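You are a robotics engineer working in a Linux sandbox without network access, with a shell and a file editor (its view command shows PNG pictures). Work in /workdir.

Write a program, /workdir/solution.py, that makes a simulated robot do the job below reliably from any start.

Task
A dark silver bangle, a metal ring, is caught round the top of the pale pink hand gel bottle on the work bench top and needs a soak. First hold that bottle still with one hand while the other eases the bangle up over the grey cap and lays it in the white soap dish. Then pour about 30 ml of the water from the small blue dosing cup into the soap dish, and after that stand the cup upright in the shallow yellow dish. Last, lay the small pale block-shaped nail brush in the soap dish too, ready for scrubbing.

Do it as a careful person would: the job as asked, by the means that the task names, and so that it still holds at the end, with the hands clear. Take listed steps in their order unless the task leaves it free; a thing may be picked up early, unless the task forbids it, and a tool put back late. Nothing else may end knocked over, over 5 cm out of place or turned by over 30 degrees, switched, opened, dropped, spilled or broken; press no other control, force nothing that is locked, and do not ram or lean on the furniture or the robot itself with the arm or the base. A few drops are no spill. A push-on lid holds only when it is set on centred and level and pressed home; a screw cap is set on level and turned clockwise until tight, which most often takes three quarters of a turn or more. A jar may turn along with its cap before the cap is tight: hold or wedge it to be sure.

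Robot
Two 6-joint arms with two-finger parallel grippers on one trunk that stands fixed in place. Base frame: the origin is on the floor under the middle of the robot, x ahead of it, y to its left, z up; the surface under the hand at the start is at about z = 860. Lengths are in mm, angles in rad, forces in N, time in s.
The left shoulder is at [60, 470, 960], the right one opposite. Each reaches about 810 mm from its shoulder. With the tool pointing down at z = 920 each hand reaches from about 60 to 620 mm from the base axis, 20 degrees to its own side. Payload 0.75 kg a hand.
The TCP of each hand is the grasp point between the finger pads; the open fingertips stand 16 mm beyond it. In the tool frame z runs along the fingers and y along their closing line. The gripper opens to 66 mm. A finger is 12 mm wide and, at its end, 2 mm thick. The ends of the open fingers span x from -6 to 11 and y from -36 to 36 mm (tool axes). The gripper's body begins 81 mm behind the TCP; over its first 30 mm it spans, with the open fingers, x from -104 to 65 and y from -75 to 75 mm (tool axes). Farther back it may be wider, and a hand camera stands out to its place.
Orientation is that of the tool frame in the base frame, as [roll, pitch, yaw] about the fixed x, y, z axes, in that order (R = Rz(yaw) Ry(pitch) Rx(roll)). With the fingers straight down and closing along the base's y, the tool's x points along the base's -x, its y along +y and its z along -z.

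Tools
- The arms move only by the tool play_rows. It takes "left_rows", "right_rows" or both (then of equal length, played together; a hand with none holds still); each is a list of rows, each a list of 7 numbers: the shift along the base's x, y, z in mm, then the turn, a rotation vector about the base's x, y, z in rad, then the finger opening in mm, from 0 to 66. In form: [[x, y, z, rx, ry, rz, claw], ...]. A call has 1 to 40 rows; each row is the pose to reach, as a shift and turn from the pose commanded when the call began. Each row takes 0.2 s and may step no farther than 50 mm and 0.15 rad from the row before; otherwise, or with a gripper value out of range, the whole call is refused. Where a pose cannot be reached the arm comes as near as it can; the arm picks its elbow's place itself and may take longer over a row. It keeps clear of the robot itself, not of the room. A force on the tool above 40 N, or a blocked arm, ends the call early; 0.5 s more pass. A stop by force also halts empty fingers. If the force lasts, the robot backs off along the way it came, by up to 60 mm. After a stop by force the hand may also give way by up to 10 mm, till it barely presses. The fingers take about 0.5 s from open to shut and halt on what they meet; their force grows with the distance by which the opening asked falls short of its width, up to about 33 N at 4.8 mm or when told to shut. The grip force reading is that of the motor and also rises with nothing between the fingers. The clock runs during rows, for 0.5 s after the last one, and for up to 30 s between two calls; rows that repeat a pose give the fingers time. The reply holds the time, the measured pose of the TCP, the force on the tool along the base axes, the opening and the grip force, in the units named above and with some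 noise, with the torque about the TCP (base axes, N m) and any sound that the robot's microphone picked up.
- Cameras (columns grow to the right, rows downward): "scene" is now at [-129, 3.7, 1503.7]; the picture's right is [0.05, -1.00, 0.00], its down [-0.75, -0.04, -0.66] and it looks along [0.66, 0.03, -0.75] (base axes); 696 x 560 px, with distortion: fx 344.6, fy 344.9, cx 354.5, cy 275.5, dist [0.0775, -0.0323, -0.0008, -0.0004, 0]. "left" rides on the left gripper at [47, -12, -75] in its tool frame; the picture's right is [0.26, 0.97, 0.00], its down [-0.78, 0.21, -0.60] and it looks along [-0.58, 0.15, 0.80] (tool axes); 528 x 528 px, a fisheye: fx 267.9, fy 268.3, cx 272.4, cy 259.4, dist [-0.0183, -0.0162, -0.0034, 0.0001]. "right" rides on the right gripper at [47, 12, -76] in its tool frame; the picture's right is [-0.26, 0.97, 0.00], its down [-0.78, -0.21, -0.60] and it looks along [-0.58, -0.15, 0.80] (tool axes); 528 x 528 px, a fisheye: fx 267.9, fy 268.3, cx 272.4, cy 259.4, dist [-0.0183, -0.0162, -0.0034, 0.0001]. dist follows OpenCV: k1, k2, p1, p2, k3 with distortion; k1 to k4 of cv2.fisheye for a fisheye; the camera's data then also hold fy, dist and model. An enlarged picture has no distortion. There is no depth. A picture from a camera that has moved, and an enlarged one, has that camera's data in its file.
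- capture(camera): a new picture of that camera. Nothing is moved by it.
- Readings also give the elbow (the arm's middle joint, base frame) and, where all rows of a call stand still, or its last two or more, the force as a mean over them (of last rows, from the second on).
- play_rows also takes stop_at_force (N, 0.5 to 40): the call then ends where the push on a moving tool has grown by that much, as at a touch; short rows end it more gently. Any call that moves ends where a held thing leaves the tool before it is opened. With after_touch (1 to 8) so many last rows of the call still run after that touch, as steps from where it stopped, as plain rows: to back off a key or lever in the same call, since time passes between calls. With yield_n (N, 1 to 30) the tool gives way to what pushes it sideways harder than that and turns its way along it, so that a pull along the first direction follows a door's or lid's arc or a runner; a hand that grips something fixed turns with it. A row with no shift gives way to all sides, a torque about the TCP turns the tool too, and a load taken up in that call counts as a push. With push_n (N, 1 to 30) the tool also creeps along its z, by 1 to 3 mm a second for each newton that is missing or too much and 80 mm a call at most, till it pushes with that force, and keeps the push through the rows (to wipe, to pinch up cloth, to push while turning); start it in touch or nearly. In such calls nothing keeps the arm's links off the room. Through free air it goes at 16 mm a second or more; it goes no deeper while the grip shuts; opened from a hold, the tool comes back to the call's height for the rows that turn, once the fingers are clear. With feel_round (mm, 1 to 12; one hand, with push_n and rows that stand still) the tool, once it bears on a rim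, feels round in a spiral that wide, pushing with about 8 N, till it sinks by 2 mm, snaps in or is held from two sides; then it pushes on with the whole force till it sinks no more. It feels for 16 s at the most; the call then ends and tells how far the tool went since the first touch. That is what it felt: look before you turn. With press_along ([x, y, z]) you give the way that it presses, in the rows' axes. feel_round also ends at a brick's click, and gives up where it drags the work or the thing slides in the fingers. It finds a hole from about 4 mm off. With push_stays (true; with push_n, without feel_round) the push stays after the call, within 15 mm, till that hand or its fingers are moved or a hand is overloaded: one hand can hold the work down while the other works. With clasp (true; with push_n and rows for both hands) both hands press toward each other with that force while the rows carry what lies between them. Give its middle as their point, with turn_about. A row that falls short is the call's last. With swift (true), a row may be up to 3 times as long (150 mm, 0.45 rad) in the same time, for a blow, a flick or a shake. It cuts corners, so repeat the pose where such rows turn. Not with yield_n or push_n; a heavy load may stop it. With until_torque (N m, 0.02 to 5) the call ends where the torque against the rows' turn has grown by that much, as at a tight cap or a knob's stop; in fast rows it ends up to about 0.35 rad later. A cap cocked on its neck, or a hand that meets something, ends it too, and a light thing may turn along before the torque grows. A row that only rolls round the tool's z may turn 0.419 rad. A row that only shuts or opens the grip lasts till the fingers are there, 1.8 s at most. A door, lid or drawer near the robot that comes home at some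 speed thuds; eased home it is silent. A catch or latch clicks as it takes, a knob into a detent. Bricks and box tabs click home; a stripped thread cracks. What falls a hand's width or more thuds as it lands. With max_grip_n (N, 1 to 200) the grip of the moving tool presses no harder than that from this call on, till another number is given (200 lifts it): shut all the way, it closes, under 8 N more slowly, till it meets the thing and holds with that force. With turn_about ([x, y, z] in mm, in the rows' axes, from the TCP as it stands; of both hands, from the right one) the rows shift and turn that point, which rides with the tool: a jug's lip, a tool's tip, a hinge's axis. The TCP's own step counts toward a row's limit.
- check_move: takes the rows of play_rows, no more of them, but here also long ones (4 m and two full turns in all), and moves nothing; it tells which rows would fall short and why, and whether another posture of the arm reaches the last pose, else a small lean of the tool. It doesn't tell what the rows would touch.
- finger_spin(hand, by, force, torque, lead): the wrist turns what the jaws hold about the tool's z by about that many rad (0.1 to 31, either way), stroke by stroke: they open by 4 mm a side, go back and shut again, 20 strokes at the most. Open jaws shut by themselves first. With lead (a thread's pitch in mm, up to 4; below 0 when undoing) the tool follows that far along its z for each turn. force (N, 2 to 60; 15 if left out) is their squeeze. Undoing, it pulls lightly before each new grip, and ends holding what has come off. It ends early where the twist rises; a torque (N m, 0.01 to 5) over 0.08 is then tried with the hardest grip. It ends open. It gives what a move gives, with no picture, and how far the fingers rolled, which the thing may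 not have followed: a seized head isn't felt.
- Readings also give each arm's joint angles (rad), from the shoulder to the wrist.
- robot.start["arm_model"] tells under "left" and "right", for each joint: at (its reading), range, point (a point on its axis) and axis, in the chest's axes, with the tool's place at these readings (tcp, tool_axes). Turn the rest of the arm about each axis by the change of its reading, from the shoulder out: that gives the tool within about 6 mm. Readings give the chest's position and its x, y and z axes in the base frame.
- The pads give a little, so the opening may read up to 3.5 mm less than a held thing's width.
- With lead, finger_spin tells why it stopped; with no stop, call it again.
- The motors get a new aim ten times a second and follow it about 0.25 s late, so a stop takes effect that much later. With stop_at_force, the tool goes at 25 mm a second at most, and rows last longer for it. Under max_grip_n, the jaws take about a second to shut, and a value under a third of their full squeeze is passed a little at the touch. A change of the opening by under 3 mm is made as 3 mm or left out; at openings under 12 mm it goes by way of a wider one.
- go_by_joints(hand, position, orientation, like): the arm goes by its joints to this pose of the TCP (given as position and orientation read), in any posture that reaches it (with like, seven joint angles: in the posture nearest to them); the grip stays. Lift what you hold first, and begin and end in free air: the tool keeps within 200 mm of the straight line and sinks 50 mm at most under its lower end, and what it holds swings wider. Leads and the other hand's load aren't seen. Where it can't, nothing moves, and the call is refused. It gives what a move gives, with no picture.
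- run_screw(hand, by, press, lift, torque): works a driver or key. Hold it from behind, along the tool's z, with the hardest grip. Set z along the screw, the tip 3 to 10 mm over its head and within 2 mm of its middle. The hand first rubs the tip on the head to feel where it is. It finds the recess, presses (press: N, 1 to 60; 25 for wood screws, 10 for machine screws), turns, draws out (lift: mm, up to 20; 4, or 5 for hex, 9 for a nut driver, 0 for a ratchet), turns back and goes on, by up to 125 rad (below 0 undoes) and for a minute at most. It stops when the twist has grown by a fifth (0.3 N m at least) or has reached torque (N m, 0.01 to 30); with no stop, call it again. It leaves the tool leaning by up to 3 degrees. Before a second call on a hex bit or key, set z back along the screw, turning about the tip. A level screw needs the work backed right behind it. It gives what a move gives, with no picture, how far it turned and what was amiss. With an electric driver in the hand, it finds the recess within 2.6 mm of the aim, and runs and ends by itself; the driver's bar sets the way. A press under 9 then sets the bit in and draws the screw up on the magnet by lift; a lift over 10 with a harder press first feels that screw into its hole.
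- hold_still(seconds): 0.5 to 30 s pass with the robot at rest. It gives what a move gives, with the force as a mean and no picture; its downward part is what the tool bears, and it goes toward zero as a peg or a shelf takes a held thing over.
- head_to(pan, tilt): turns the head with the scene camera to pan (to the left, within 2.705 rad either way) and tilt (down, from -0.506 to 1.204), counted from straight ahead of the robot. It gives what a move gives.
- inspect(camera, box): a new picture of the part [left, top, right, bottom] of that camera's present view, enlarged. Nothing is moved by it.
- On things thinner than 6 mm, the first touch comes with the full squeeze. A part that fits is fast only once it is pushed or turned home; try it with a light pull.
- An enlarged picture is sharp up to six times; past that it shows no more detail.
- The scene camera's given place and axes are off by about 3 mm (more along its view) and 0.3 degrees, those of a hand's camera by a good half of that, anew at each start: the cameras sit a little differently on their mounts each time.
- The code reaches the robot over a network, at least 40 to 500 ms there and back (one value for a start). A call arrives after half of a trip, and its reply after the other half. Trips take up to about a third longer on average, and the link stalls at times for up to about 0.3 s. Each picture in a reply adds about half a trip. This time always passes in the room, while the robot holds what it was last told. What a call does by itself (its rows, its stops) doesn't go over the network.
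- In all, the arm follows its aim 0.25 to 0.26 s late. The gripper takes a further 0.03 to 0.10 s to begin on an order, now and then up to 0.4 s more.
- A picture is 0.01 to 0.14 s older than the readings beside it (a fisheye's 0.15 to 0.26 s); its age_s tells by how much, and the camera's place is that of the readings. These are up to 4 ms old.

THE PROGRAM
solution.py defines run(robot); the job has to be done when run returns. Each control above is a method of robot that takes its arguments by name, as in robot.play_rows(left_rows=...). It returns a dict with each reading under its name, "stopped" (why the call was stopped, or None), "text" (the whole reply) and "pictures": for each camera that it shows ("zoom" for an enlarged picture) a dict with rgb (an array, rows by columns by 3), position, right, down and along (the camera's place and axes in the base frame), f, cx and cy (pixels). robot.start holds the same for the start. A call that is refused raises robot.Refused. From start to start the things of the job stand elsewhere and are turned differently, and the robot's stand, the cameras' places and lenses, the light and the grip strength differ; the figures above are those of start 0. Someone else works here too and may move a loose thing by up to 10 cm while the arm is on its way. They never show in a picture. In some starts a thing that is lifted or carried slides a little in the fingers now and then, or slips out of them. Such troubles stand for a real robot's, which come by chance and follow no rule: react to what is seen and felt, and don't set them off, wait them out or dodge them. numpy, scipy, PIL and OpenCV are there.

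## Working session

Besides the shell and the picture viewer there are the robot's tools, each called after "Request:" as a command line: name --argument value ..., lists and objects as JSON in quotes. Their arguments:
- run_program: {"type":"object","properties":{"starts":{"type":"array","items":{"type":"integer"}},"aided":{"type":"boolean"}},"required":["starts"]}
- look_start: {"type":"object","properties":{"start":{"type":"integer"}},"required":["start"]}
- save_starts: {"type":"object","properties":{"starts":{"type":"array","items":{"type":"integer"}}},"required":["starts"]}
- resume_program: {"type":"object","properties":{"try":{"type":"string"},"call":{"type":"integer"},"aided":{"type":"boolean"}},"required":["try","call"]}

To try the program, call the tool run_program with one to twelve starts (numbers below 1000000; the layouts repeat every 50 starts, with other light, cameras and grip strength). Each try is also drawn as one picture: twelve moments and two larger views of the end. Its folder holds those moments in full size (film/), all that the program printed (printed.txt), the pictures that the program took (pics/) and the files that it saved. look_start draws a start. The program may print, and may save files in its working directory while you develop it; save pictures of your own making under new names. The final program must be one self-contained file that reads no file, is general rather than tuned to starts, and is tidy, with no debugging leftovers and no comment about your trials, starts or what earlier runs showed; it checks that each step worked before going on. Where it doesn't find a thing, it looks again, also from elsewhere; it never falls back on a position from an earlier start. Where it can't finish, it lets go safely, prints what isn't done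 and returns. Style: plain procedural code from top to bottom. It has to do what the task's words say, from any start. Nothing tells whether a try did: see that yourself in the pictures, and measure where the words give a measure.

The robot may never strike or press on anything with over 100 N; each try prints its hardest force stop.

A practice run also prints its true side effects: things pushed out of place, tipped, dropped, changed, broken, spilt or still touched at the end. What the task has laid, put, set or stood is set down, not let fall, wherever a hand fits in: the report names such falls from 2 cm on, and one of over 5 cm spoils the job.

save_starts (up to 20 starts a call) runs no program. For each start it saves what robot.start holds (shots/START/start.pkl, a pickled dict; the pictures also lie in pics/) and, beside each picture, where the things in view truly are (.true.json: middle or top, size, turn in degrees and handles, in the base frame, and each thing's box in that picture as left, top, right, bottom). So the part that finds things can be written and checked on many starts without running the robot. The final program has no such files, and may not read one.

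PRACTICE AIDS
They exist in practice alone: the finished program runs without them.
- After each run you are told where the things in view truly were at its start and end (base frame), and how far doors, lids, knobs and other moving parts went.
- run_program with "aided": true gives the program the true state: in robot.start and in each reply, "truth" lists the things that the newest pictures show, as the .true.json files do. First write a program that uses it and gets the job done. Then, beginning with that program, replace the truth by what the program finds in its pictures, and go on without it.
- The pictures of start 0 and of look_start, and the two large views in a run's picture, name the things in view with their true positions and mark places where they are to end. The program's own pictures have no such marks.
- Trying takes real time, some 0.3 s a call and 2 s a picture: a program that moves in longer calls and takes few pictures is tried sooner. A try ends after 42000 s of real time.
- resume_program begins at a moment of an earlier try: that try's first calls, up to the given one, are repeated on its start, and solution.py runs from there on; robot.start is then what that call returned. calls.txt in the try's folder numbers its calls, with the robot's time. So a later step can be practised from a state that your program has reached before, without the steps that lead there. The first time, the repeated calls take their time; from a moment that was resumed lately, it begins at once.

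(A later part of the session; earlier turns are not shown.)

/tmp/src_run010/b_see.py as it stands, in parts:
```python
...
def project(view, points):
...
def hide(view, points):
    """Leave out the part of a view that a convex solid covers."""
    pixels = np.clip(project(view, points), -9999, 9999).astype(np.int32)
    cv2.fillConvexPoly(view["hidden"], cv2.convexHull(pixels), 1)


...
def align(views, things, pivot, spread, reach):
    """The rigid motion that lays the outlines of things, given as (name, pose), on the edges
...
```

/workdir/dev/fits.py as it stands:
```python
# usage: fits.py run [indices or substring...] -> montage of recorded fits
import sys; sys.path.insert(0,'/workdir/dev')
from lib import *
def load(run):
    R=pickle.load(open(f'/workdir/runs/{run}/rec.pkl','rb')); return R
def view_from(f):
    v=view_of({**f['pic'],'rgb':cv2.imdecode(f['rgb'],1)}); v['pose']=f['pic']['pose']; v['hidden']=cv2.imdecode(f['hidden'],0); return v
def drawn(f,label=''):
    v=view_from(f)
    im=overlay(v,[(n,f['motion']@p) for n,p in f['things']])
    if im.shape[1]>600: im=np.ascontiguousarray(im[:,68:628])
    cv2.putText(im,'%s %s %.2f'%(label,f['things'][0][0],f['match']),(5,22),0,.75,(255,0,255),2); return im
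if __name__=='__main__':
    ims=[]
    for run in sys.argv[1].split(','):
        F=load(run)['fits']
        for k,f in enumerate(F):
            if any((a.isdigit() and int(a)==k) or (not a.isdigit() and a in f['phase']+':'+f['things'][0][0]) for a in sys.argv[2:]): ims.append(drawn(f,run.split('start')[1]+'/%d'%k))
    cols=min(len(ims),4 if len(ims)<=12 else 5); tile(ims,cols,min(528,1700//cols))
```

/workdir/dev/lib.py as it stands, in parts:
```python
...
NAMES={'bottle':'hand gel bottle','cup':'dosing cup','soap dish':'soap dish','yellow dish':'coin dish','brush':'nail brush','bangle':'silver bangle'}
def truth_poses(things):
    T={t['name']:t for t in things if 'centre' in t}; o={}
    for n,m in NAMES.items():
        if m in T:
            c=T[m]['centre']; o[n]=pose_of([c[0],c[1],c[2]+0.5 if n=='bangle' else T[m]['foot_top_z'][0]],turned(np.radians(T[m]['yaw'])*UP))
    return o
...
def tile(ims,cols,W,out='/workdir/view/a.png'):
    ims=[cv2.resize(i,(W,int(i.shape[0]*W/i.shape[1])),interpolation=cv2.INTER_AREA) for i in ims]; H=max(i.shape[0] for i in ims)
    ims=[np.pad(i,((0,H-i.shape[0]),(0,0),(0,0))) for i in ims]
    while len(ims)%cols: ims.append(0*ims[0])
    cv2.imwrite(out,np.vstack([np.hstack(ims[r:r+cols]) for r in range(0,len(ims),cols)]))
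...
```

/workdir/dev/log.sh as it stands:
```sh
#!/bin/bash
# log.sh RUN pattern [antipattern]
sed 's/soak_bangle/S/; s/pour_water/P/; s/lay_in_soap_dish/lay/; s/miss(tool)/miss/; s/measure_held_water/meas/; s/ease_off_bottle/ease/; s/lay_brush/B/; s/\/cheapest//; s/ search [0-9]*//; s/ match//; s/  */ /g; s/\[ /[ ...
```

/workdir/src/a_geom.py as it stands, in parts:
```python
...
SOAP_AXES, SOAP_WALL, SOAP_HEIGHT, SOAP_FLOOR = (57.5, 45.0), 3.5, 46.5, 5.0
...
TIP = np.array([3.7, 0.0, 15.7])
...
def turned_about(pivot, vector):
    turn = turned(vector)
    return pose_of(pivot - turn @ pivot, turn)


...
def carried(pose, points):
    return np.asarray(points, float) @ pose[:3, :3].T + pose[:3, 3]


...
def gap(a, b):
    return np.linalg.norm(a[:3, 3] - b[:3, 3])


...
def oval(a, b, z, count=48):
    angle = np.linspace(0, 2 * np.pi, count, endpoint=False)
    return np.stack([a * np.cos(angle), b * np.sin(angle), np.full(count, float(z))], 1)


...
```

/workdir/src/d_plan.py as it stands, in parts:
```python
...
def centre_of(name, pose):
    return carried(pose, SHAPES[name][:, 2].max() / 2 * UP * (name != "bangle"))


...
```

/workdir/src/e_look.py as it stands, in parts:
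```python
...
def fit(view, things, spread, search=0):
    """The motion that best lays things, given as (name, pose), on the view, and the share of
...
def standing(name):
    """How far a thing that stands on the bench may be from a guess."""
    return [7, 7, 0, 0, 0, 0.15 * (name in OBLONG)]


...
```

View /workdir/view/a.png

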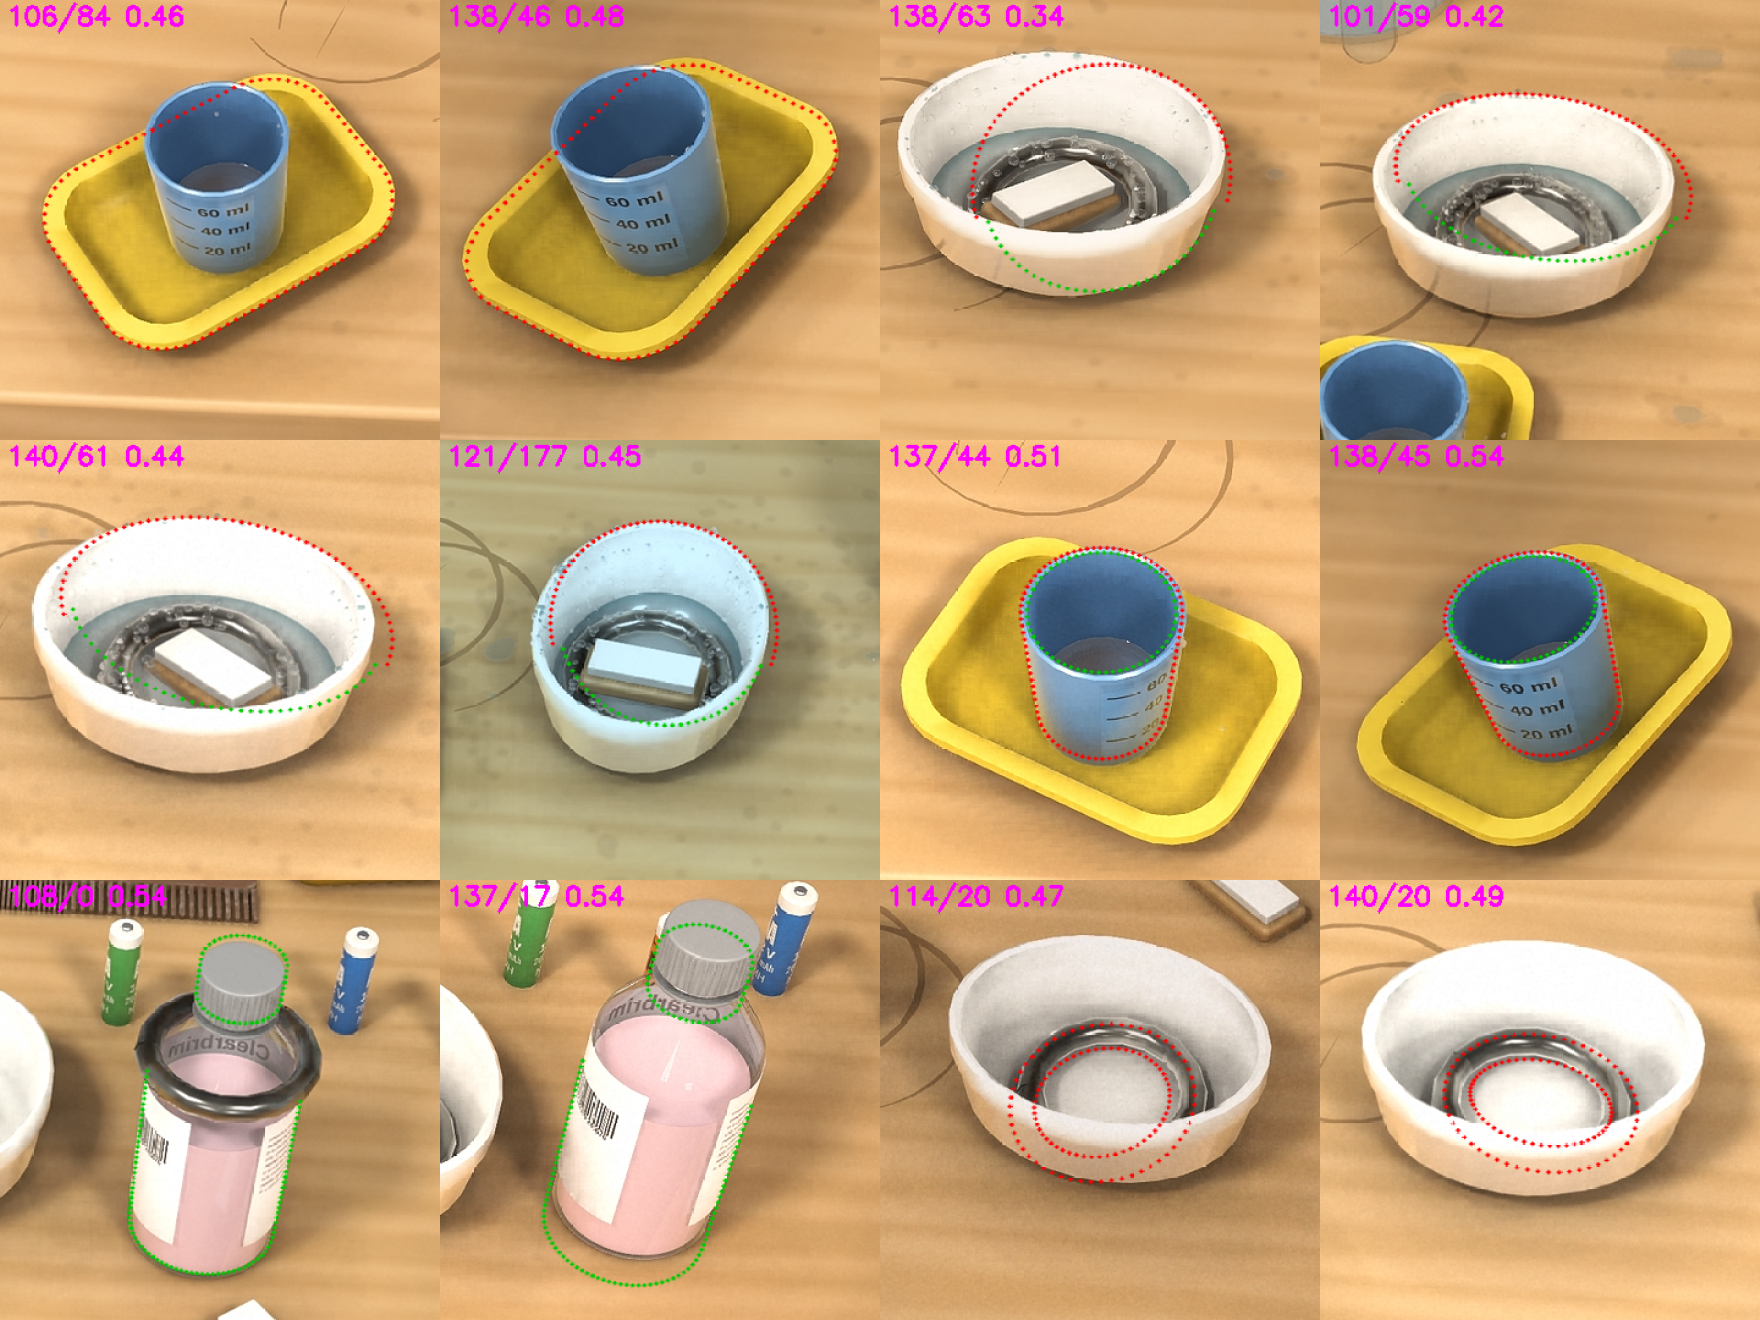

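```bash
cd /workdir; cat > dev/zooms.py <<'E'
# collect all zoom + scene pictures of recorded runs with the truth at that time
import sys,os; sys.path.insert(0,'/workdir/dev')
from fits import *
def pictures(pattern,want):
    for run in sorted(glob.glob(f'/workdir/runs/{pattern}')):
        R=load(os.path.basename(run)); seen=set()
        for k,f in enumerate(R['fits']):
            if not want(f): continue
            key=(f['t'],round(f['pic']['cx']/40),round(f['pic']['cy']/40),f['things'][0][0])
            if key in seen: continue
            seen.add(key); T={}
            for t,c,th in R['truth']:
                if t<=f['t']+.01: T.update(truth_poses(th))
            yield run.split('start')[1],k,f,T
E
python3 - <<'E'
import sys; sys.path.insert(0,'dev')
from zooms import *
import collections
S=collections.defaultdict(list); ims=[]
for run,k,f,T in pictures('01[01]_*',lambda f:f['phase'].endswith('seen_from_head') and f['things'][0][0]=='soap dish'):
    if gap(f['things'][0][1],T['soap dish'])>30 or (run=='121' and k>100): continue
    v=view_from(f); m,s=fit(v,[('soap dish',T['soap dish'])],standing('soap dish'),9); dish=m@T['soap dish']
    hide(v,carried(dish,oval(51,38.5,SOAP_HEIGHT))); ins=v['hidden']>0
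    r,g,b=cv2.split(np.log(v['smooth']+6)); wm=r-g; go=g-b
    w0=np.median(wm[ins]); g0=np.median(go[ins]); warmth=cv2.GaussianBlur(wm+go-w0-g0,(0,0),1.5)
    state=('bangle' if gap(T['bangle'],dish)<30 else 'empty')+('+brush' if gap(T['brush'],dish)<35 else '')+('+w' if f['t']>125 and 'pour' not in f['phase'] else '')
    S[state].append((s,v['colour']['dark'][ins].mean(),v['bare'][ins].mean(),(warmth[ins]>.3).mean(),(g[ins]<np.median(g[ins])-.6).mean(),(g[ins]<np.percentile(g[ins],75)-.7).mean()))
for k,a in S.items():
    a=np.array(a); print(k,len(a)); print('   min',np.round(a.min(0)*100,1),'med',np.round(np.median(a,0)*100,1),'max',np.round(a.max(0)*100,1))
E
```

```text
empty 30
   min [58.3  0.   0.   0.   0.   0. ] med [61.7  0.   0.   0.   0.   0. ] max [69.5  0.   0.   0.   0.   0. ]
bangle 15
   min [63.5  0.8  0.   0.   4.5  4.3] med [69.2  4.3  0.   0.   9.3  9.4] max [93.4  6.7  0.2  0.  11.6 11.5]
bangle+w 21
   min [62.1  0.1  0.   0.   1.9  2.7] med [72.   2.2  0.   0.   7.5  8.6] max [93.7  4.5  0.   0.  10.  11.3]
bangle+brush+w 17
   min [64.5  0.   0.   0.   1.2  0.9] med [69.1  5.3  3.   2.4 13.5 13.3] max [90.7  7.6  7.4  7.7 17.  20.4]
```

```bash
cd /workdir; python3 - <<'E'
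import sys; sys.path.insert(0,'dev')
from zooms import *
import collections
S=collections.defaultdict(list); ims=[]
for run,k,f,T in pictures('01[01]_*',lambda f:f['phase'].endswith('seen_from_head') and f['things'][0][0]=='soap dish' and f['phase'].startswith('lay_b')):
    if gap(f['things'][0][1],T['soap dish'])>30 or (run=='121' and k>100): continue
    v=view_from(f); m,s=fit(v,[('soap dish',T['soap dish'])],standing('soap dish'),9); dish=m@T['soap dish']
    hide(v,carried(dish,oval(52,39.5,SOAP_HEIGHT))); ins=v['hidden']>0
    r,g,b=cv2.split(np.log(v['smooth']+6)); wm=r-b; warmth=cv2.GaussianBlur(wm,(0,0),1.2)-np.median(wm[ins])
    br=gap(T['brush'],dish)<35
    print(run,k,br,'%.2f'%s,[round(100*(warmth[ins]>t).mean(),1) for t in(.1,.15,.2,.3)],(T['brush'][:3,3]-dish[:3,3]).round())
    if br:
        u=project(v,centre_of('soap dish',dish))[0].astype(int); im=v['rgb'][:,:,::-1].copy(); im[ins&(warmth>.2)]=(0,0,255); im=np.ascontiguousarray(im[u[1]-150:u[1]+110,u[0]-170:u[0]+170]); cv2.putText(im,run,(5,20),0,.7,(255,0,255),2); ims.append(im)
tile(ims,5,340)
E
```

```text
0 53 False 0.89 [np.float64(1.8), np.float64(0.0), np.float64(0.0), np.float64(0.0)] [ -69. -101.   -0.]
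0 68 True 0.88 [np.float64(8.9), np.float64(3.6), np.float64(1.0), np.float64(0.0)] [-1.  3.  4.]
1 88 False 0.93 [np.float64(7.3), np.float64(3.3), np.float64(0.7), np.float64(0.0)] [-147. -136.   -0.]
1 101 True 0.90 [np.float64(7.3), np.float64(1.8), np.float64(0.3), np.float64(0.0)] [-2. 15. 13.]
1 102 True 0.65 [np.float64(6.0), np.float64(4.3), np.float64(3.5), np.float64(2.6)] [-1. 16. 13.]
13 80 False 0.93 [np.float64(2.5), np.float64(0.0), np.float64(0.0), np.float64(0.0)] [-119.  -29.   -0.]
13 94 True 0.91 [np.float64(7.5), np.float64(3.3), np.float64(1.6), np.float64(0.0)] [-3.  0. 14.]
2 75 False 0.91 [np.float64(6.6), np.float64(2.7), np.float64(1.0), np.float64(0.0)] [-121. -341.   -0.]
2 76 False 0.62 [np.float64(0.2), np.float64(0.0), np.float64(0.0), np.float64(0.0)] [-119. -338.    0.]
2 89 True 0.88 [np.float64(10.7), np.float64(4.8), np.float64(0.3), np.float64(0.0)] [-1.  6.  4.]
2 90 True 0.68 [np.float64(7.1), np.float64(5.9), np.float64(5.2), np.float64(4.4)] [-1.  7.  4.]
101 47 False 0.65 [np.float64(0.6), np.float64(0.1), np.float64(0.0), np.float64(0.0)] [-133. -138.   -0.]
101 59 True 0.67 [np.float64(5.5), np.float64(3.9), np.float64(3.2), np.float64(2.2)] [5. 1. 4.]
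106 87 False 0.74 [np.float64(2.0), np.float64(0.3), np.float64(0.0), np.float64(0.0)] [-284.   19.   -0.]
106 101 True 0.75 [np.float64(10.8), np.float64(7.3), np.float64(5.6), np.float64(4.3)] [-6.  3.  4.]
108 47 False 0.72 [np.float64(1.0), np.float64(0.0), np.float64(0.0), np.float64(0.0)] [-107. -133.   -0.]
108 60 True 0.69 [np.float64(9.9), np.float64(6.7), np.float64(5.1), np.float64(3.7)] [-0. -3.  4.]
113 51 False 0.66 [np.float64(2.2), np.float64(0.6), np.float64(0.2), np.float64(0.0)] [-115.  -26.   -0.]
113 64 True 0.69 [np.float64(10.0), np.float64(7.6), np.float64(5.9), np.float64(4.0)] [ 9.  6. 14.]
114 50 False 0.70 [np.float64(1.3), np.float64(0.1), np.float64(0.0), np.float64(0.0)] [112. -54.  -0.]
114 63 True 0.69 [np.float64(7.7), np.float64(5.2), np.float64(4.7), np.float64(3.8)] [-5.  4.  4.]
121 58 False 0.72 [np.float64(0.2), np.float64(0.0), np.float64(0.0), np.float64(0.0)] [  -8. -153.    0.]
121 72 True 0.67 [np.float64(11.4), np.float64(9.8), np.float64(8.7), np.float64(6.9)] [-9.  3. 14.]
128 76 False 0.70 [np.float64(0.5), np.float64(0.1), np.float64(0.0), np.float64(0.0)] [-178.  -91.   -0.]
128 89 True 0.71 [np.float64(9.3), np.float64(7.0), np.float64(5.2), np.float64(2.4)] [9. 0. 4.]
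137 48 False 0.70 [np.float64(5.0), np.float64(1.5), np.float64(0.5), np.float64(0.0)] [-165.  -35.   -0.]
137 61 True 0.68 [np.float64(14.3), np.float64(10.7), np.float64(9.3), np.float64(7.5)] [-5. -2. 16.]
138 50 False 0.65 [np.float64(1.7), np.float64(0.3), np.float64(0.1), np.float64(0.0)] [ -71. -116.   -0.]
138 63 True 0.69 [np.float64(6.7), np.float64(4.7), np.float64(3.8), np.float64(2.7)] [-6.  4.  4.]
140 48 False 0.62 [np.float64(1.0), np.float64(0.1), np.float64(0.0), np.float64(0.0)] [ 94. -97.  -0.]
140 61 True 0.67 [np.float64(7.5), np.float64(4.3), np.float64(3.1), np.float64(2.1)] [-4. -1.  4.]
```

View /workdir/view/a.png

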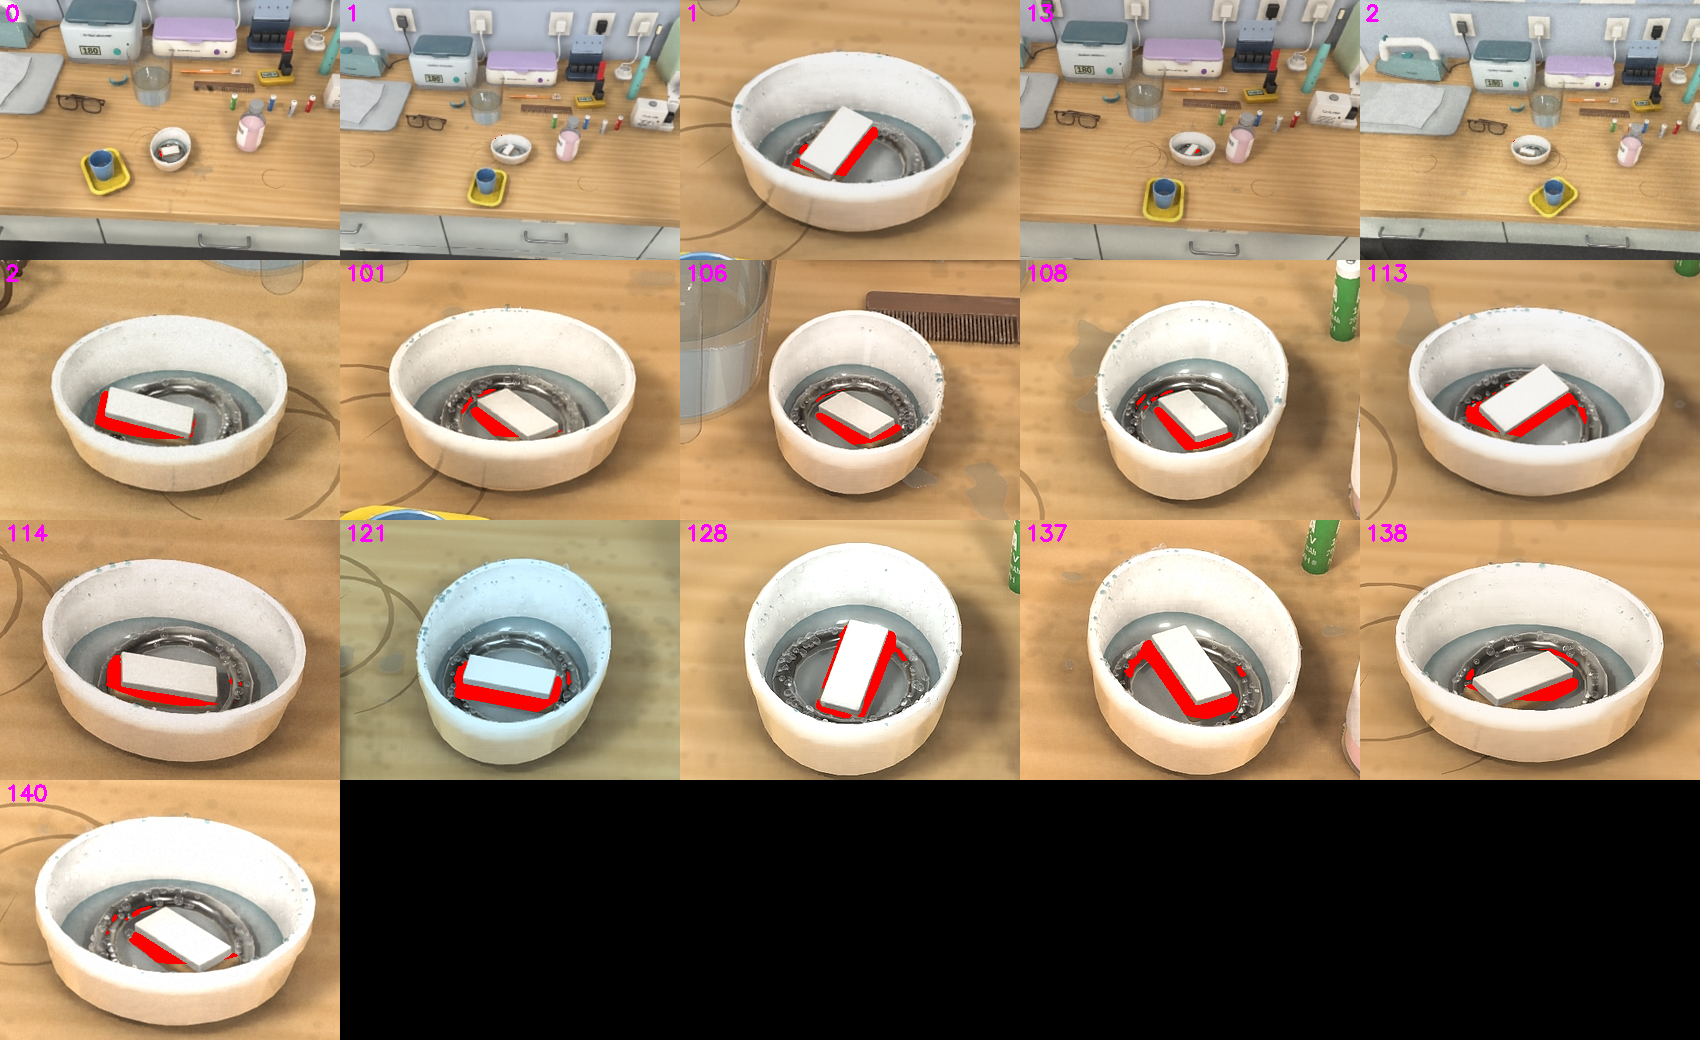

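```bash
cd /workdir; dev/log.sh 011_start121 "(move|HOLD|WATER|CLAW) ([0-9]* )?(P/|stand_cup)|WATER" | head -48; for r in runs/011_* runs/010_*; do echo $(basename $r) $(grep -E "HOLD.* cup " $r/log.txt | sed -E 's/.* w ([0-9.]+)$/\1/' | tr '\n' ' ') "|" $(grep WATER $r/log.txt | awk '{print $4}' | tr '\n' ' '); done
```

```text
 86.6 #52 WATER 44.4 tilt 0.0
 99.8 #53 move P/take_cup/travel l to [430.3 285.5 200. ] miss [3.1 -0.4 4.8] 0.8deg w 65.9 F [-11.3 5.5 -3.6]
104.1 #55 move P/take_cup l to [430.3 285.5 70.3] miss [1.3 0. -3.2] 0.5deg w 65.9 F [1.7 -2.8 6.1]
106.6 #57 move P/take_cup/settle l to [430.3 285.5 70.3] miss [0.9 0.7 2.1] 0.3deg w 65.9 F [-1. 1. -9.3]
108.9 #58 move P/take_cup l to [459.7 252.1 38. ] miss [1.1 -1. 0.3] 0.1deg w 65.9 F [-10.2 6.8 3.7]
111.0 #59 CLAW P/take_cup/take/grip l 0.0 12 -> 47.5 grip 12.5
113.2 #60 move P/take_cup l to [460.5 251.5 67.7] miss [2.2 -0.9 0.9] 0.6deg w 47.5 F [2.1 2.2 -8. ]
113.2 #61 HOLD 33 P/take_cup cupes 0.35 0.72 0.51 0.69 d [-0.7 0. 4.6] rot [2.4 0.2 1. ] w 47.5
117.0 #62 move P/pour/rise l to [459.2 250.8 200. ] miss [0.4 0.5 2.6] 0.5deg w 47.5 F [-0.1 -2.3 -10.7]
121.2 #63 move P/pour/travel l to [430.3 45.6 200. ] miss [1.5 1. 3.4] 0.8deg w 47.5 F [-12.1 15.2 -7.3]
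121.2 #64 HOLD 34 P/pour/look cupes 0.72 0.74 0.52 0.75 kept w 47.5
125.4 #65 move P/pour l to [467.6 -1.4 104.2] miss [7. 1.2 1.7] 0.9deg w 47.5 F [-14.6 13.6 -1.4]
125.4 #66 HOLD 36 P/pour/look cupes 0.74 0.78 0.48 0.78 kept w 47.5
128.2 #67 move P/pour/settle l to [467.6 -1.4 104.2] miss [-0.2 0.7 -0.2] 0.5deg w 47.5 F [-13.7 14.2 -1.3]
131.7 #68 move P/pour l to [468.2 -0.9 104.5] miss [-4.1 -0.6 1. ] 2.2deg w 47.5 F [-14.6 14.4 -3.1]
136.0 #69 move P/pour l to [467.6 -2.9 105. ] miss [1.3 -3.8 1.6] 1.0deg w 47.5 F [8.4 -9.1 0.6]
142.6 #70 move P/pour l to [468.2 -0.9 104.5] miss [1.4 2.4 -2.1] 1.2deg w 47.5 F [9.5 -10.9 -3.8]
142.6 #70 move P/pour l to [468.2 -0.9 104.5] miss [1.4 2.4 -2.1] 1.2deg w 47.5 F [9.5 -10.9 -3.8]
147.9 #71 move P/pour l to [468.2 -0.9 104.5] miss [-7.1 3.1 -7.4] 3.0deg w 47.0 F [-13.8 16.6 -3.8]
150.2 #72 move P/meas/rise l to [470.3 1.2 200. ] miss [6.4 -3.2 10.6] 1.0deg w 47.0 F [-2. 2.5 -10.8]
155.1 #73 move P/meas/travel l to [290. 150. 200.] miss [-12.4 7.1 -8.1] 1.4deg w 47.0 F [8.8 -11.1 2.5]
155.1 #75 WATER 17.4 tilt 22.4
161.1 #76 move P/pour/travel l to [390.2 20.9 200. ] miss [8.5 -0.8 6.7] 1.2deg w 46.4 F [-12.4 14.2 -7.8]
161.1 #77 HOLD 39 P/pour/look cupes 0.16 0.77 0.50 0.76 d [-3.6 0.3 -0.6] rot [-5.7 -0.1 -2.7] w 46.4
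165.2 #78 move P/pour l to [412.2 -34.9 104. ] miss [4.1 0.8 0.8] 0.6deg w 46.4 F [-12.3 15.2 -1.2]
165.2 #79 HOLD 41 P/pour/look cupes 0.73 0.75 0.49 0.75 kept w 46.4
167.9 #80 move P/pour/settle l to [409.4 -36.8 101.8] miss [1.2 2. 2.4] 0.2deg w 46.4 F [-13.4 17.9 -3.6]
173.1 #81 move P/pour l to [411.5 -37. 99.3] miss [0.9 -1. -0.8] 2.7deg w 45.6 F [-14.3 17.6 -3.2]
178.3 #82 move P/pour l to [411.5 -37. 99.3] miss [0.5 1.8 1.7] 0.8deg w 45.6 F [12.5 -13.9 -2.5]
183.4 #83 move P/pour l to [411.5 -37. 99.3] miss [-14.1 0.4 -12.3] 2.6deg w 44.6 F [-5. 4.5 -3.4]
185.6 #84 move P/meas/rise l to [412.2 -37.6 200. ] miss [10.8 2.1 13.6] 1.7deg w 44.6 F [-1.5 2.5 -11. ]
189.9 #85 move P/meas/travel l to [290. 150. 200.] miss [-11.3 3.8 -7.4] 1.2deg w 44.6 F [9.2 -10.1 3. ]
189.9 #87 WATER 15.3 tilt 19.9
195.6 #88 move stand_cup/travel l to [376.5 174.6 200. ] miss [3.2 -0.2 1.8] 0.4deg w 44.6 F [-12.2 6.1 -6. ]
195.6 #89 HOLD 44 stand_cup/look cupes 0.19 0.84 0.84 0.41 d [-10.5 -0.1 -6.3] rot [-11.2 1.3 -8.7] w 44.6
200.0 #90 move stand_cup l to [405.1 121.8 75.1] miss [3.4 1. -2.2] 0.5deg w 43.5 F [-8.7 8.5 3.2]
200.0 #91 HOLD 46 stand_cup/look cupes 0.24 0.81 0.80 0.84 d [-4.8 0. -3.6] rot [-3.8 -0.1 -3.3] w 43.5
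203.2 #92 move stand_cup l to [406. 122.9 56.7] miss [1.1 -0.2 2.5] 0.5deg w 43.5 F [-13.6 6.7 1.1]
203.2 #93 HOLD 48 stand_cup/look cupes 0.74 0.65 0.65 0.66 kept w 43.5
206.3 #94 move stand_cup l to [406. 122.9 21.7] miss [-1. -0.5 -2.8] 0.3deg w 43.5 F [2.3 -4.1 4.9]
207.7 #95 CLAW stand_cup/release l 59.5 None -> 59.4 grip 0.0
209.6 #96 move stand_cup/release l to [393.4 168.4 55.5] miss [-1.4 1.4 3.1] 0.2deg w 59.7 F [11.6 -8.2 -7. ]
011_start101 48.3 48.3 48.3 48.1 48.1 | 44.1 14.4
011_start106 48.0 48.0 48.0 47.7 47.7 | 44.1 14.3
011_start108 46.5 46.5 46.5 46.2 46.2 | 44.1 15.4
011_start113 47.3 47.3 47.3 46.3 45.5 | 44.1 14.6
011_start114 46.6 46.6 46.6 45.9 45.9 | 44.1 14.2
011_start121 47.5 47.5 47.5 46.4 46.4 44.6 43.5 43.5 | 44.4 17.4 15.3
011_start123 |
011_start128 46.9 46.9 46.9 46.6 46.6 | 44.2 12.6
011_start131 |
011_start137 48.1 48.1 48.1 48.0 48.0 | 43.9 15.5
011_start138 47.1 47.1 47.1 46.8 46.8 | 44.1 16.0
011_start140 48.0 48.0 47.5 46.8 46.8 | 44.4 14.2
010_start0 | 44.4 14.3
010_start1 | 44.4 21.2 20.5 20.1 17.3 17.3 16.5
010_start13 | 44.2 33.7 18.9 17.5 16.9 15.2
010_start2 | 44.5 22.0 18.4 18.1 16.9
```

```bash
cd /workdir; cat > dev/pushes.py <<'E'
import sys,os,re; sys.path.insert(0,'/workdir/dev')
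from fits import *
for run in sorted(glob.glob(f'/workdir/runs/{sys.argv[1]}_*')):
    R=load(os.path.basename(run)); last={}; out=[]
    for t,c,th in R['truth']:
        for x in th:
            if 'centre' not in x or x['name'] in('silver bangle','dosing cup','nail brush') or x['name'].endswith('cap'): continue
            p=np.array(x['centre']); key=x['name']
            if key in last and 1.5<np.linalg.norm(p-last[key][0])<(150 if key in NAMES.values() else 25): out.append('%s %.0f-%.0fs %s'%(key[:12],last[key][1],t,(p-last[key][0]).astype(int)))
            last[key]=(p,t)
    print(run.split('start')[1],'; '.join(out))
E
python3 dev/pushes.py 011; dev/log.sh 011_start138 "(move|HOLD|CLAW|FIT|plan) ([0-9]* )?(S/lay|B/lay)" | head -40
```

```text
101 hand gel bot 24-26s [ 2 -1  1]
106 hand gel bot 14-18s [0 2 1]; hand gel bot 19-21s [ 0 -2  0]; hand gel bot 32-36s [-1  3  0]; hand gel bot 37-39s [ 2 -2  0]; hand gel bot 50-54s [-2  5  0]; hand gel bot 54-56s [ 0 -3  0]; soap dish 56-58s [45 32  0]; hand gel bot 58-59s [ 4 -1  0]; measuring ju 103-104s [-3 -3 -1]
108 
113 
114 hand gel bot 22-23s [-1  1  1]
121 hand gel bot 29-30s [2 0 1]; coin dish 208-210s [0 2 0]
123 hand gel bot 16-20s [1 8 2]; hand gel bot 21-23s [-1 -8 -1]; hand gel bot 35-39s [1 6 1]; hand gel bot 41-42s [-1 -5 -1]; hand gel bot 55-59s [-1 10  2]; hand gel bot 60-61s [ 1 -9 -2]; hand gel bot 74-78s [-2 10  2]; hand gel bot 79-81s [  2 -11  -2]; hand gel bot 94-97s [-2 13  0]
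128 
131 
137 hand gel bot 16-20s [1 3 1]; hand gel bot 24-25s [ 5 -1  0]
138 soap dish 55-58s [ 5 -6  0]; soap dish 58-59s [ 2 -1  0]; soap dish 59-61s [-1  2  4]; soap dish 61-62s [ 0  4 -4]
140 hand gel bot 23-24s [2 0 1]; hand gel bot 39-41s [ 1 -2  0]
 45.7 #29 move S/lay/rise l to [520.6 -74.6 200. ] miss [-1.6 7.8 -0.1] 0.5deg w 9.3 F [-9.5 6.7 -8.8]
 45.7 #29 plan S/lay/plan l cost 8.0 az -78 lean 32 reach 520
 48.5 #30 move S/lay/travel l to [436.1 102.8 200. ] miss [0.9 3.1 -8.7] 1.0deg w 9.3 F [13.8 -9.3 0.1]
 48.5 #31 HOLD 12 S/lay/look banglees 0.41 0.57 0.47 0.53 d [-0.2 -5.7 1. ] rot [5.4 16.8 6.4] w 9.3
 48.5 #31 FIT 13 S/lay/look soap dish 0.89 d [-2.8 5.4 7.8] rot [3.8 0. 5.3]
 51.7 #32 move S/lay l to [457.2 46.6 98.4] miss [-4. -2.2 -0.7] 0.2deg w 9.3 F [-15.3 12.7 -2.1]
 51.7 #33 HOLD 14 S/lay/look banglees 0.50 0.50 0.53 0.51 kept w 9.3
 51.7 #33 FIT 15 S/lay/look soap dish 0.75 d [1.4 1.2 -2.4] rot [0.3 1.8 1. ]
 51.7 #33 plan S/lay/plan l cost 7.4 az -93 lean 40 reach 528
 55.2 #34 move S/lay l to [461. 41.9 100.4] miss [-2.5 -0.6 1.7] 1.0deg w 9.3 F [-17.4 12.5 -3.7]
 55.2 #35 HOLD 16 S/lay/look banglees 0.48 0.49 0.37 0.39 kept w 9.3
 55.2 #35 FIT 17 S/lay/look soap dish 0.75 d [-0.2 -0.1 0.9] rot [2.1 1.5 0.4]
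 58.0 #36 move S/lay l to [461. 41.9 48.9] miss [-3.2 2.6 -1.3] 0.5deg w 9.3 F [1.5 0.3 6.3]
 59.2 #37 move S/lay/settle l to [461. 41.9 48.9] miss [-2.2 0.3 1.2] 0.3deg w 9.3 F [-16.9 10.7 1.4]
 60.6 #38 CLAW S/lay/release l 18.3 None -> 18.0 grip 0.1
 62.2 #39 move S/lay/release l to [462.5 72.9 87.7] miss [2.2 -2.1 2.7] 0.1deg w 18.3 F [16.7 -12.3 -1.9]
181.4 #104 move B/lay/rise l to [316.9 -1.9 200. ] miss [-9.5 0.3 -5. ] 1.0deg w 23.1 F [12.8 -20.5 6.7]
181.4 #104 plan B/lay/plan l cost 1.8 az -47 lean 24 reach 540
183.7 #105 move B/lay/travel l to [423.6 75.8 200. ] miss [0.6 0.6 -2.3] 0.4deg w 23.1 F [-6.2 4.7 -1.7]
183.7 #106 HOLD 57 B/lay/look brushes 0.96 0.96 0.96 0.96 kept w 23.1
183.7 #106 FIT 58 B/lay/look soap dish 0.94 d [-4.7 0.1 4.2] rot [1.4 -3.4 1.8]
186.8 #107 move B/lay l to [464.3 31.7 78.3] miss [8.5 -0.9 3.3] 0.8deg w 23.1 F [-14.1 16.9 -1.7]
186.8 #108 HOLD 59 B/lay/look brushes 0.77 0.69 0.69 0.70 kept w 23.1
186.8 #108 FIT 60 B/lay/look soap dish 0.86 d [4. 2.2 -1.7] rot [-0.2 -0.7 0.7]
186.8 #108 plan B/lay/plan l cost 0.8 az -47 lean 24 reach 540
189.4 #109 move B/lay l to [464.3 31.7 40.3] miss [-1.1 -1.2 -0.1] 0.3deg w 23.1 F [2.8 -4.8 5.8]
190.4 #110 CLAW B/lay/release l 32.1 None -> 32.1 grip 0.1
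192.1 #111 move B/lay/release l to [450.6 45.9 85.2] miss [-2.5 0.7 -1.2] 0.6deg w 32.1 F [15. -16.7 -0.5]
```

```bash
cd /workdir; python3 - <<'E'
import sys; sys.path.insert(0,'dev')
from zooms import *
ims=[]
for s,ks in ((138,(11,12,14,16)),(121,(11,12)),(140,(11,12))):
    R=load(f'011_start{s}'); F=R['fits']
    for k in ks: ims.append(drawn(F[k],f'{s}/{k}'))
tile(ims,4,440)
R=load('011_start138')
for t,c,th in R['truth']:
    if 40<t<66: print(t,c,[(x['centre'],x.get('size'),x.get('tilt')) for x in th if x['name']=='silver bangle'][:1])
E
for r in runs/011_*; do echo $(basename $r) $(grep -E "HOLD.* bangle " $r/log.txt | sed -E 's/.*matches ([0-9. ]+) (kept|d).*/\1 \2 |/' | tr '\n' ' '); done
```

```text
40.6 26 [([493.0, -151.0, 955.0], [73.0, 75.0, 14.0], 5)]
43.5 27 [([493.0, -148.0, 1000.0], [73.0, 75.0, 14.0], 2)]
43.5 28 [([493.0, -148.0, 1000.0], [73.0, 75.0, 14.0], 2)]
45.7 29 [([538.0, -108.0, 1059.0], [73.0, 75.0, 14.0], 2)]
48.5 30 [([447.0, 81.0, 1039.0], [73.0, 75.0, 14.0], 31)]
48.5 31 [([447.0, 81.0, 1039.0], [73.0, 75.0, 14.0], 31)]
51.7 32 [([458.0, 22.0, 937.0], [73.0, 75.0, 14.0], 33)]
51.7 33 [([458.0, 22.0, 937.0], [73.0, 75.0, 14.0], 33)]
55.2 34 [([465.0, 14.0, 936.0], [73.0, 75.0, 14.0], 36)]
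55.2 35 [([465.0, 14.0, 936.0], [73.0, 75.0, 14.0], 36)]
58.0 36 [([466.0, 12.0, 891.0], [73.0, 75.0, 14.0], 35)]
59.2 37 [([465.0, 12.0, 888.0], [73.0, 75.0, 14.0], 34)]
60.6 38 [([462.0, 15.0, 889.0], [73.0, 75.0, 14.0], 26)]
62.2 39 [([463.0, 28.0, 872.0], [73.0, 75.0, 14.0], 4)]
63.3 40 [([463.0, 28.0, 872.0], [73.0, 75.0, 14.0], 4)]
65.0 41 [([463.0, 28.0, 872.0], [73.0, 75.0, 14.0], 4)]
011_start101 0.41 0.66 0.62 0.64 d | 0.68 0.67 0.65 0.68 kept | 0.65 0.68 0.67 0.69 kept |
011_start106 0.44 0.61 0.49 0.45 d | 0.49 0.62 0.64 0.64 d | 0.64 0.68 0.66 0.65 kept | 0.53 0.55 0.56 0.55 kept |
011_start108 0.31 0.76 0.72 0.47 d | 0.73 0.75 0.75 0.76 kept | 0.74 0.78 0.77 0.79 kept |
011_start113 0.29 0.53 0.50 0.50 d | 0.16 0.58 0.40 0.22 d | 0.43 0.59 0.58 0.56 d | 0.48 0.57 0.56 0.56 kept |
011_start114 0.59 0.61 0.59 0.61 kept | 0.74 0.77 0.77 0.77 kept | 0.67 0.73 0.72 0.73 kept |
011_start121 0.38 0.61 0.49 0.68 d | 0.78 0.78 0.77 0.77 kept | 0.72 0.75 0.75 0.73 kept |
011_start123
011_start128 0.57 0.75 0.75 0.75 d | 0.68 0.73 0.75 0.72 kept | 0.74 0.78 0.78 0.78 kept |
011_start131
011_start137 0.26 0.62 0.62 0.62 d | 0.62 0.64 0.65 0.64 kept | 0.68 0.64 0.67 0.52 kept |
011_start138 0.35 0.48 0.42 0.43 d | 0.41 0.57 0.47 0.53 d | 0.50 0.50 0.53 0.51 kept | 0.48 0.49 0.37 0.39 kept |
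011_start140 0.37 0.47 0.34 0.39 kept | 0.45 0.68 0.66 0.66 d | 0.65 0.68 0.69 0.69 kept |
```

View /workdir/view/a.png

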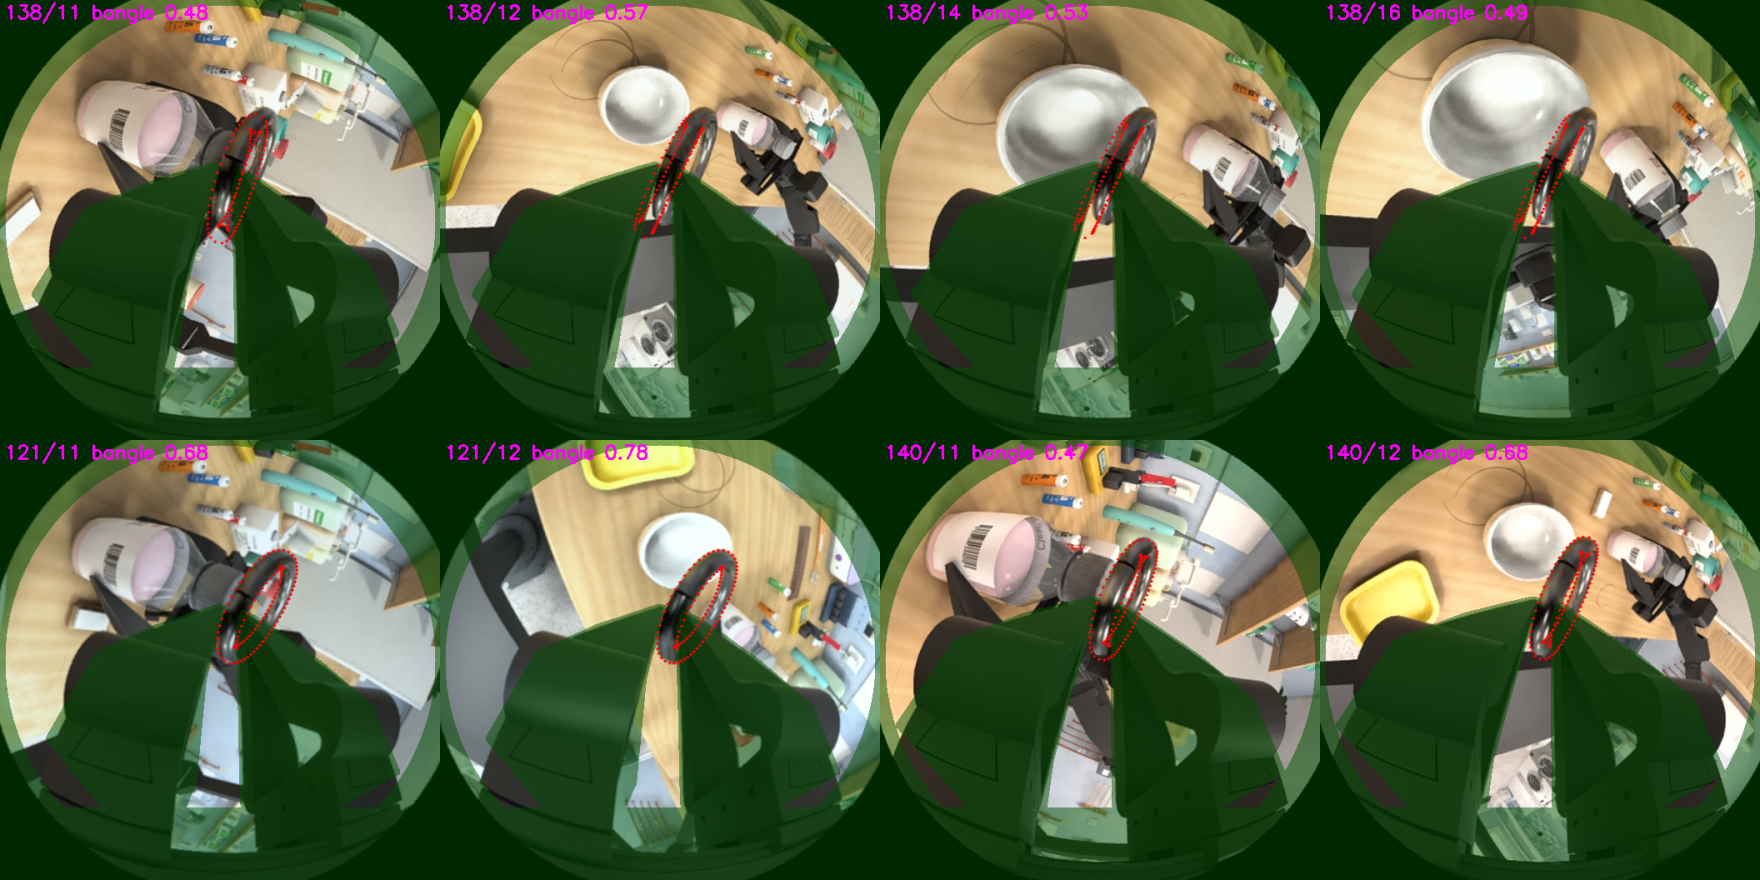

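```bash
cd /workdir; cat > dev/ringhold.py <<'E'
import sys; sys.path.insert(0,'/workdir/dev')
from zooms import *
def refit(own,held):
    _,un=align([own],[('bangle',held)],np.zeros(3),[.2,.2,.2,0,0,0],3)
    pivot=TIP-[0,0,5.3]; best,hold=max(un+.06,.4),held
    for turn in [(0,0,0),(.15,0,0),(-.15,0,0),(0,.2,0),(0,-.2,0),(.3,0,0),(-.3,0,0)]:
        g=turned_about(pivot,turn)@held
        for reach in (6,3):
            m,s=align([own],[('bangle',g)],pivot,[2,.7,2,.15,.2,.06],reach); g=m@g
        if s>best: best,hold=s,g
    return hold,max(best if hold is not held else un,0),un
ims=[]
for run in sorted(glob.glob('/workdir/runs/011_*')):
    F=load(os.path.basename(run))['fits']; held=None; out=[]
    for k,f in enumerate(F):
        if f['phase'].endswith('check_load') and f['things'][0][0]=='bangle':
            if held is None: held=f['things'][0][1]
            old=held; held,s,un=refit(view_from(f),held)
            out.append('%.2f>%.2f(%.2f) %s'%(un,s,f['match'],'' if old is held else (held[:3,3]-old[:3,3]).round().astype(int)))
            if run[-3:] in sys.argv[1:]: ims.append(drawn({**f,'things':[('bangle',held)],'motion':np.eye(4),'match':s},run[-3:]+'/%d'%k)[60:360,130:430])
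    print(run[-3:],' | '.join(out))
tile(ims,6,290)
E
python3 dev/ringhold.py 138 113 106
```

```text
101 0.41>0.58(0.66) [1 0 0] | 0.61>0.68(0.68) [0 1 1] | 0.65>0.65(0.69) 
106 0.43>0.60(0.61) [ 0 -1 -4] | 0.48>0.48(0.64)  | 0.48>0.56(0.68) [0 1 2] | 0.43>0.43(0.56) 
108 0.30>0.74(0.76) [ 2  1 -2] | 0.72>0.72(0.76)  | 0.70>0.79(0.79) [0 0 1]
113 0.30>0.66(0.53) [ 0  1 -1] | 0.24>0.48(0.58) [-1 -8  3] | 0.50>0.59(0.59) [-4 -1  0] | 0.43>0.53(0.57) [-1  0  1]
114 0.57>0.57(0.61)  | 0.72>0.72(0.77)  | 0.60>0.73(0.73) [-1  1  1]
121 0.37>0.64(0.68) [ 0  0 -1] | 0.74>0.74(0.78)  | 0.68>0.74(0.75) [0 0 1]
123 
128 0.56>0.75(0.75) [1 1 0] | 0.69>0.69(0.75)  | 0.77>0.77(0.78) 
131 
137 0.27>0.62(0.62) [ 1 -1  1] | 0.63>0.70(0.65) [0 0 1] | 0.68>0.68(0.68) 
138 0.34>0.49(0.48) [ 0 -7 -1] | 0.36>0.51(0.57) [-2  0  0] | 0.53>0.53(0.53)  | 0.49>0.49(0.49) 
140 0.36>0.36(0.47)  | 0.44>0.67(0.68) [ 2  0 -2] | 0.63>0.63(0.69) 
```

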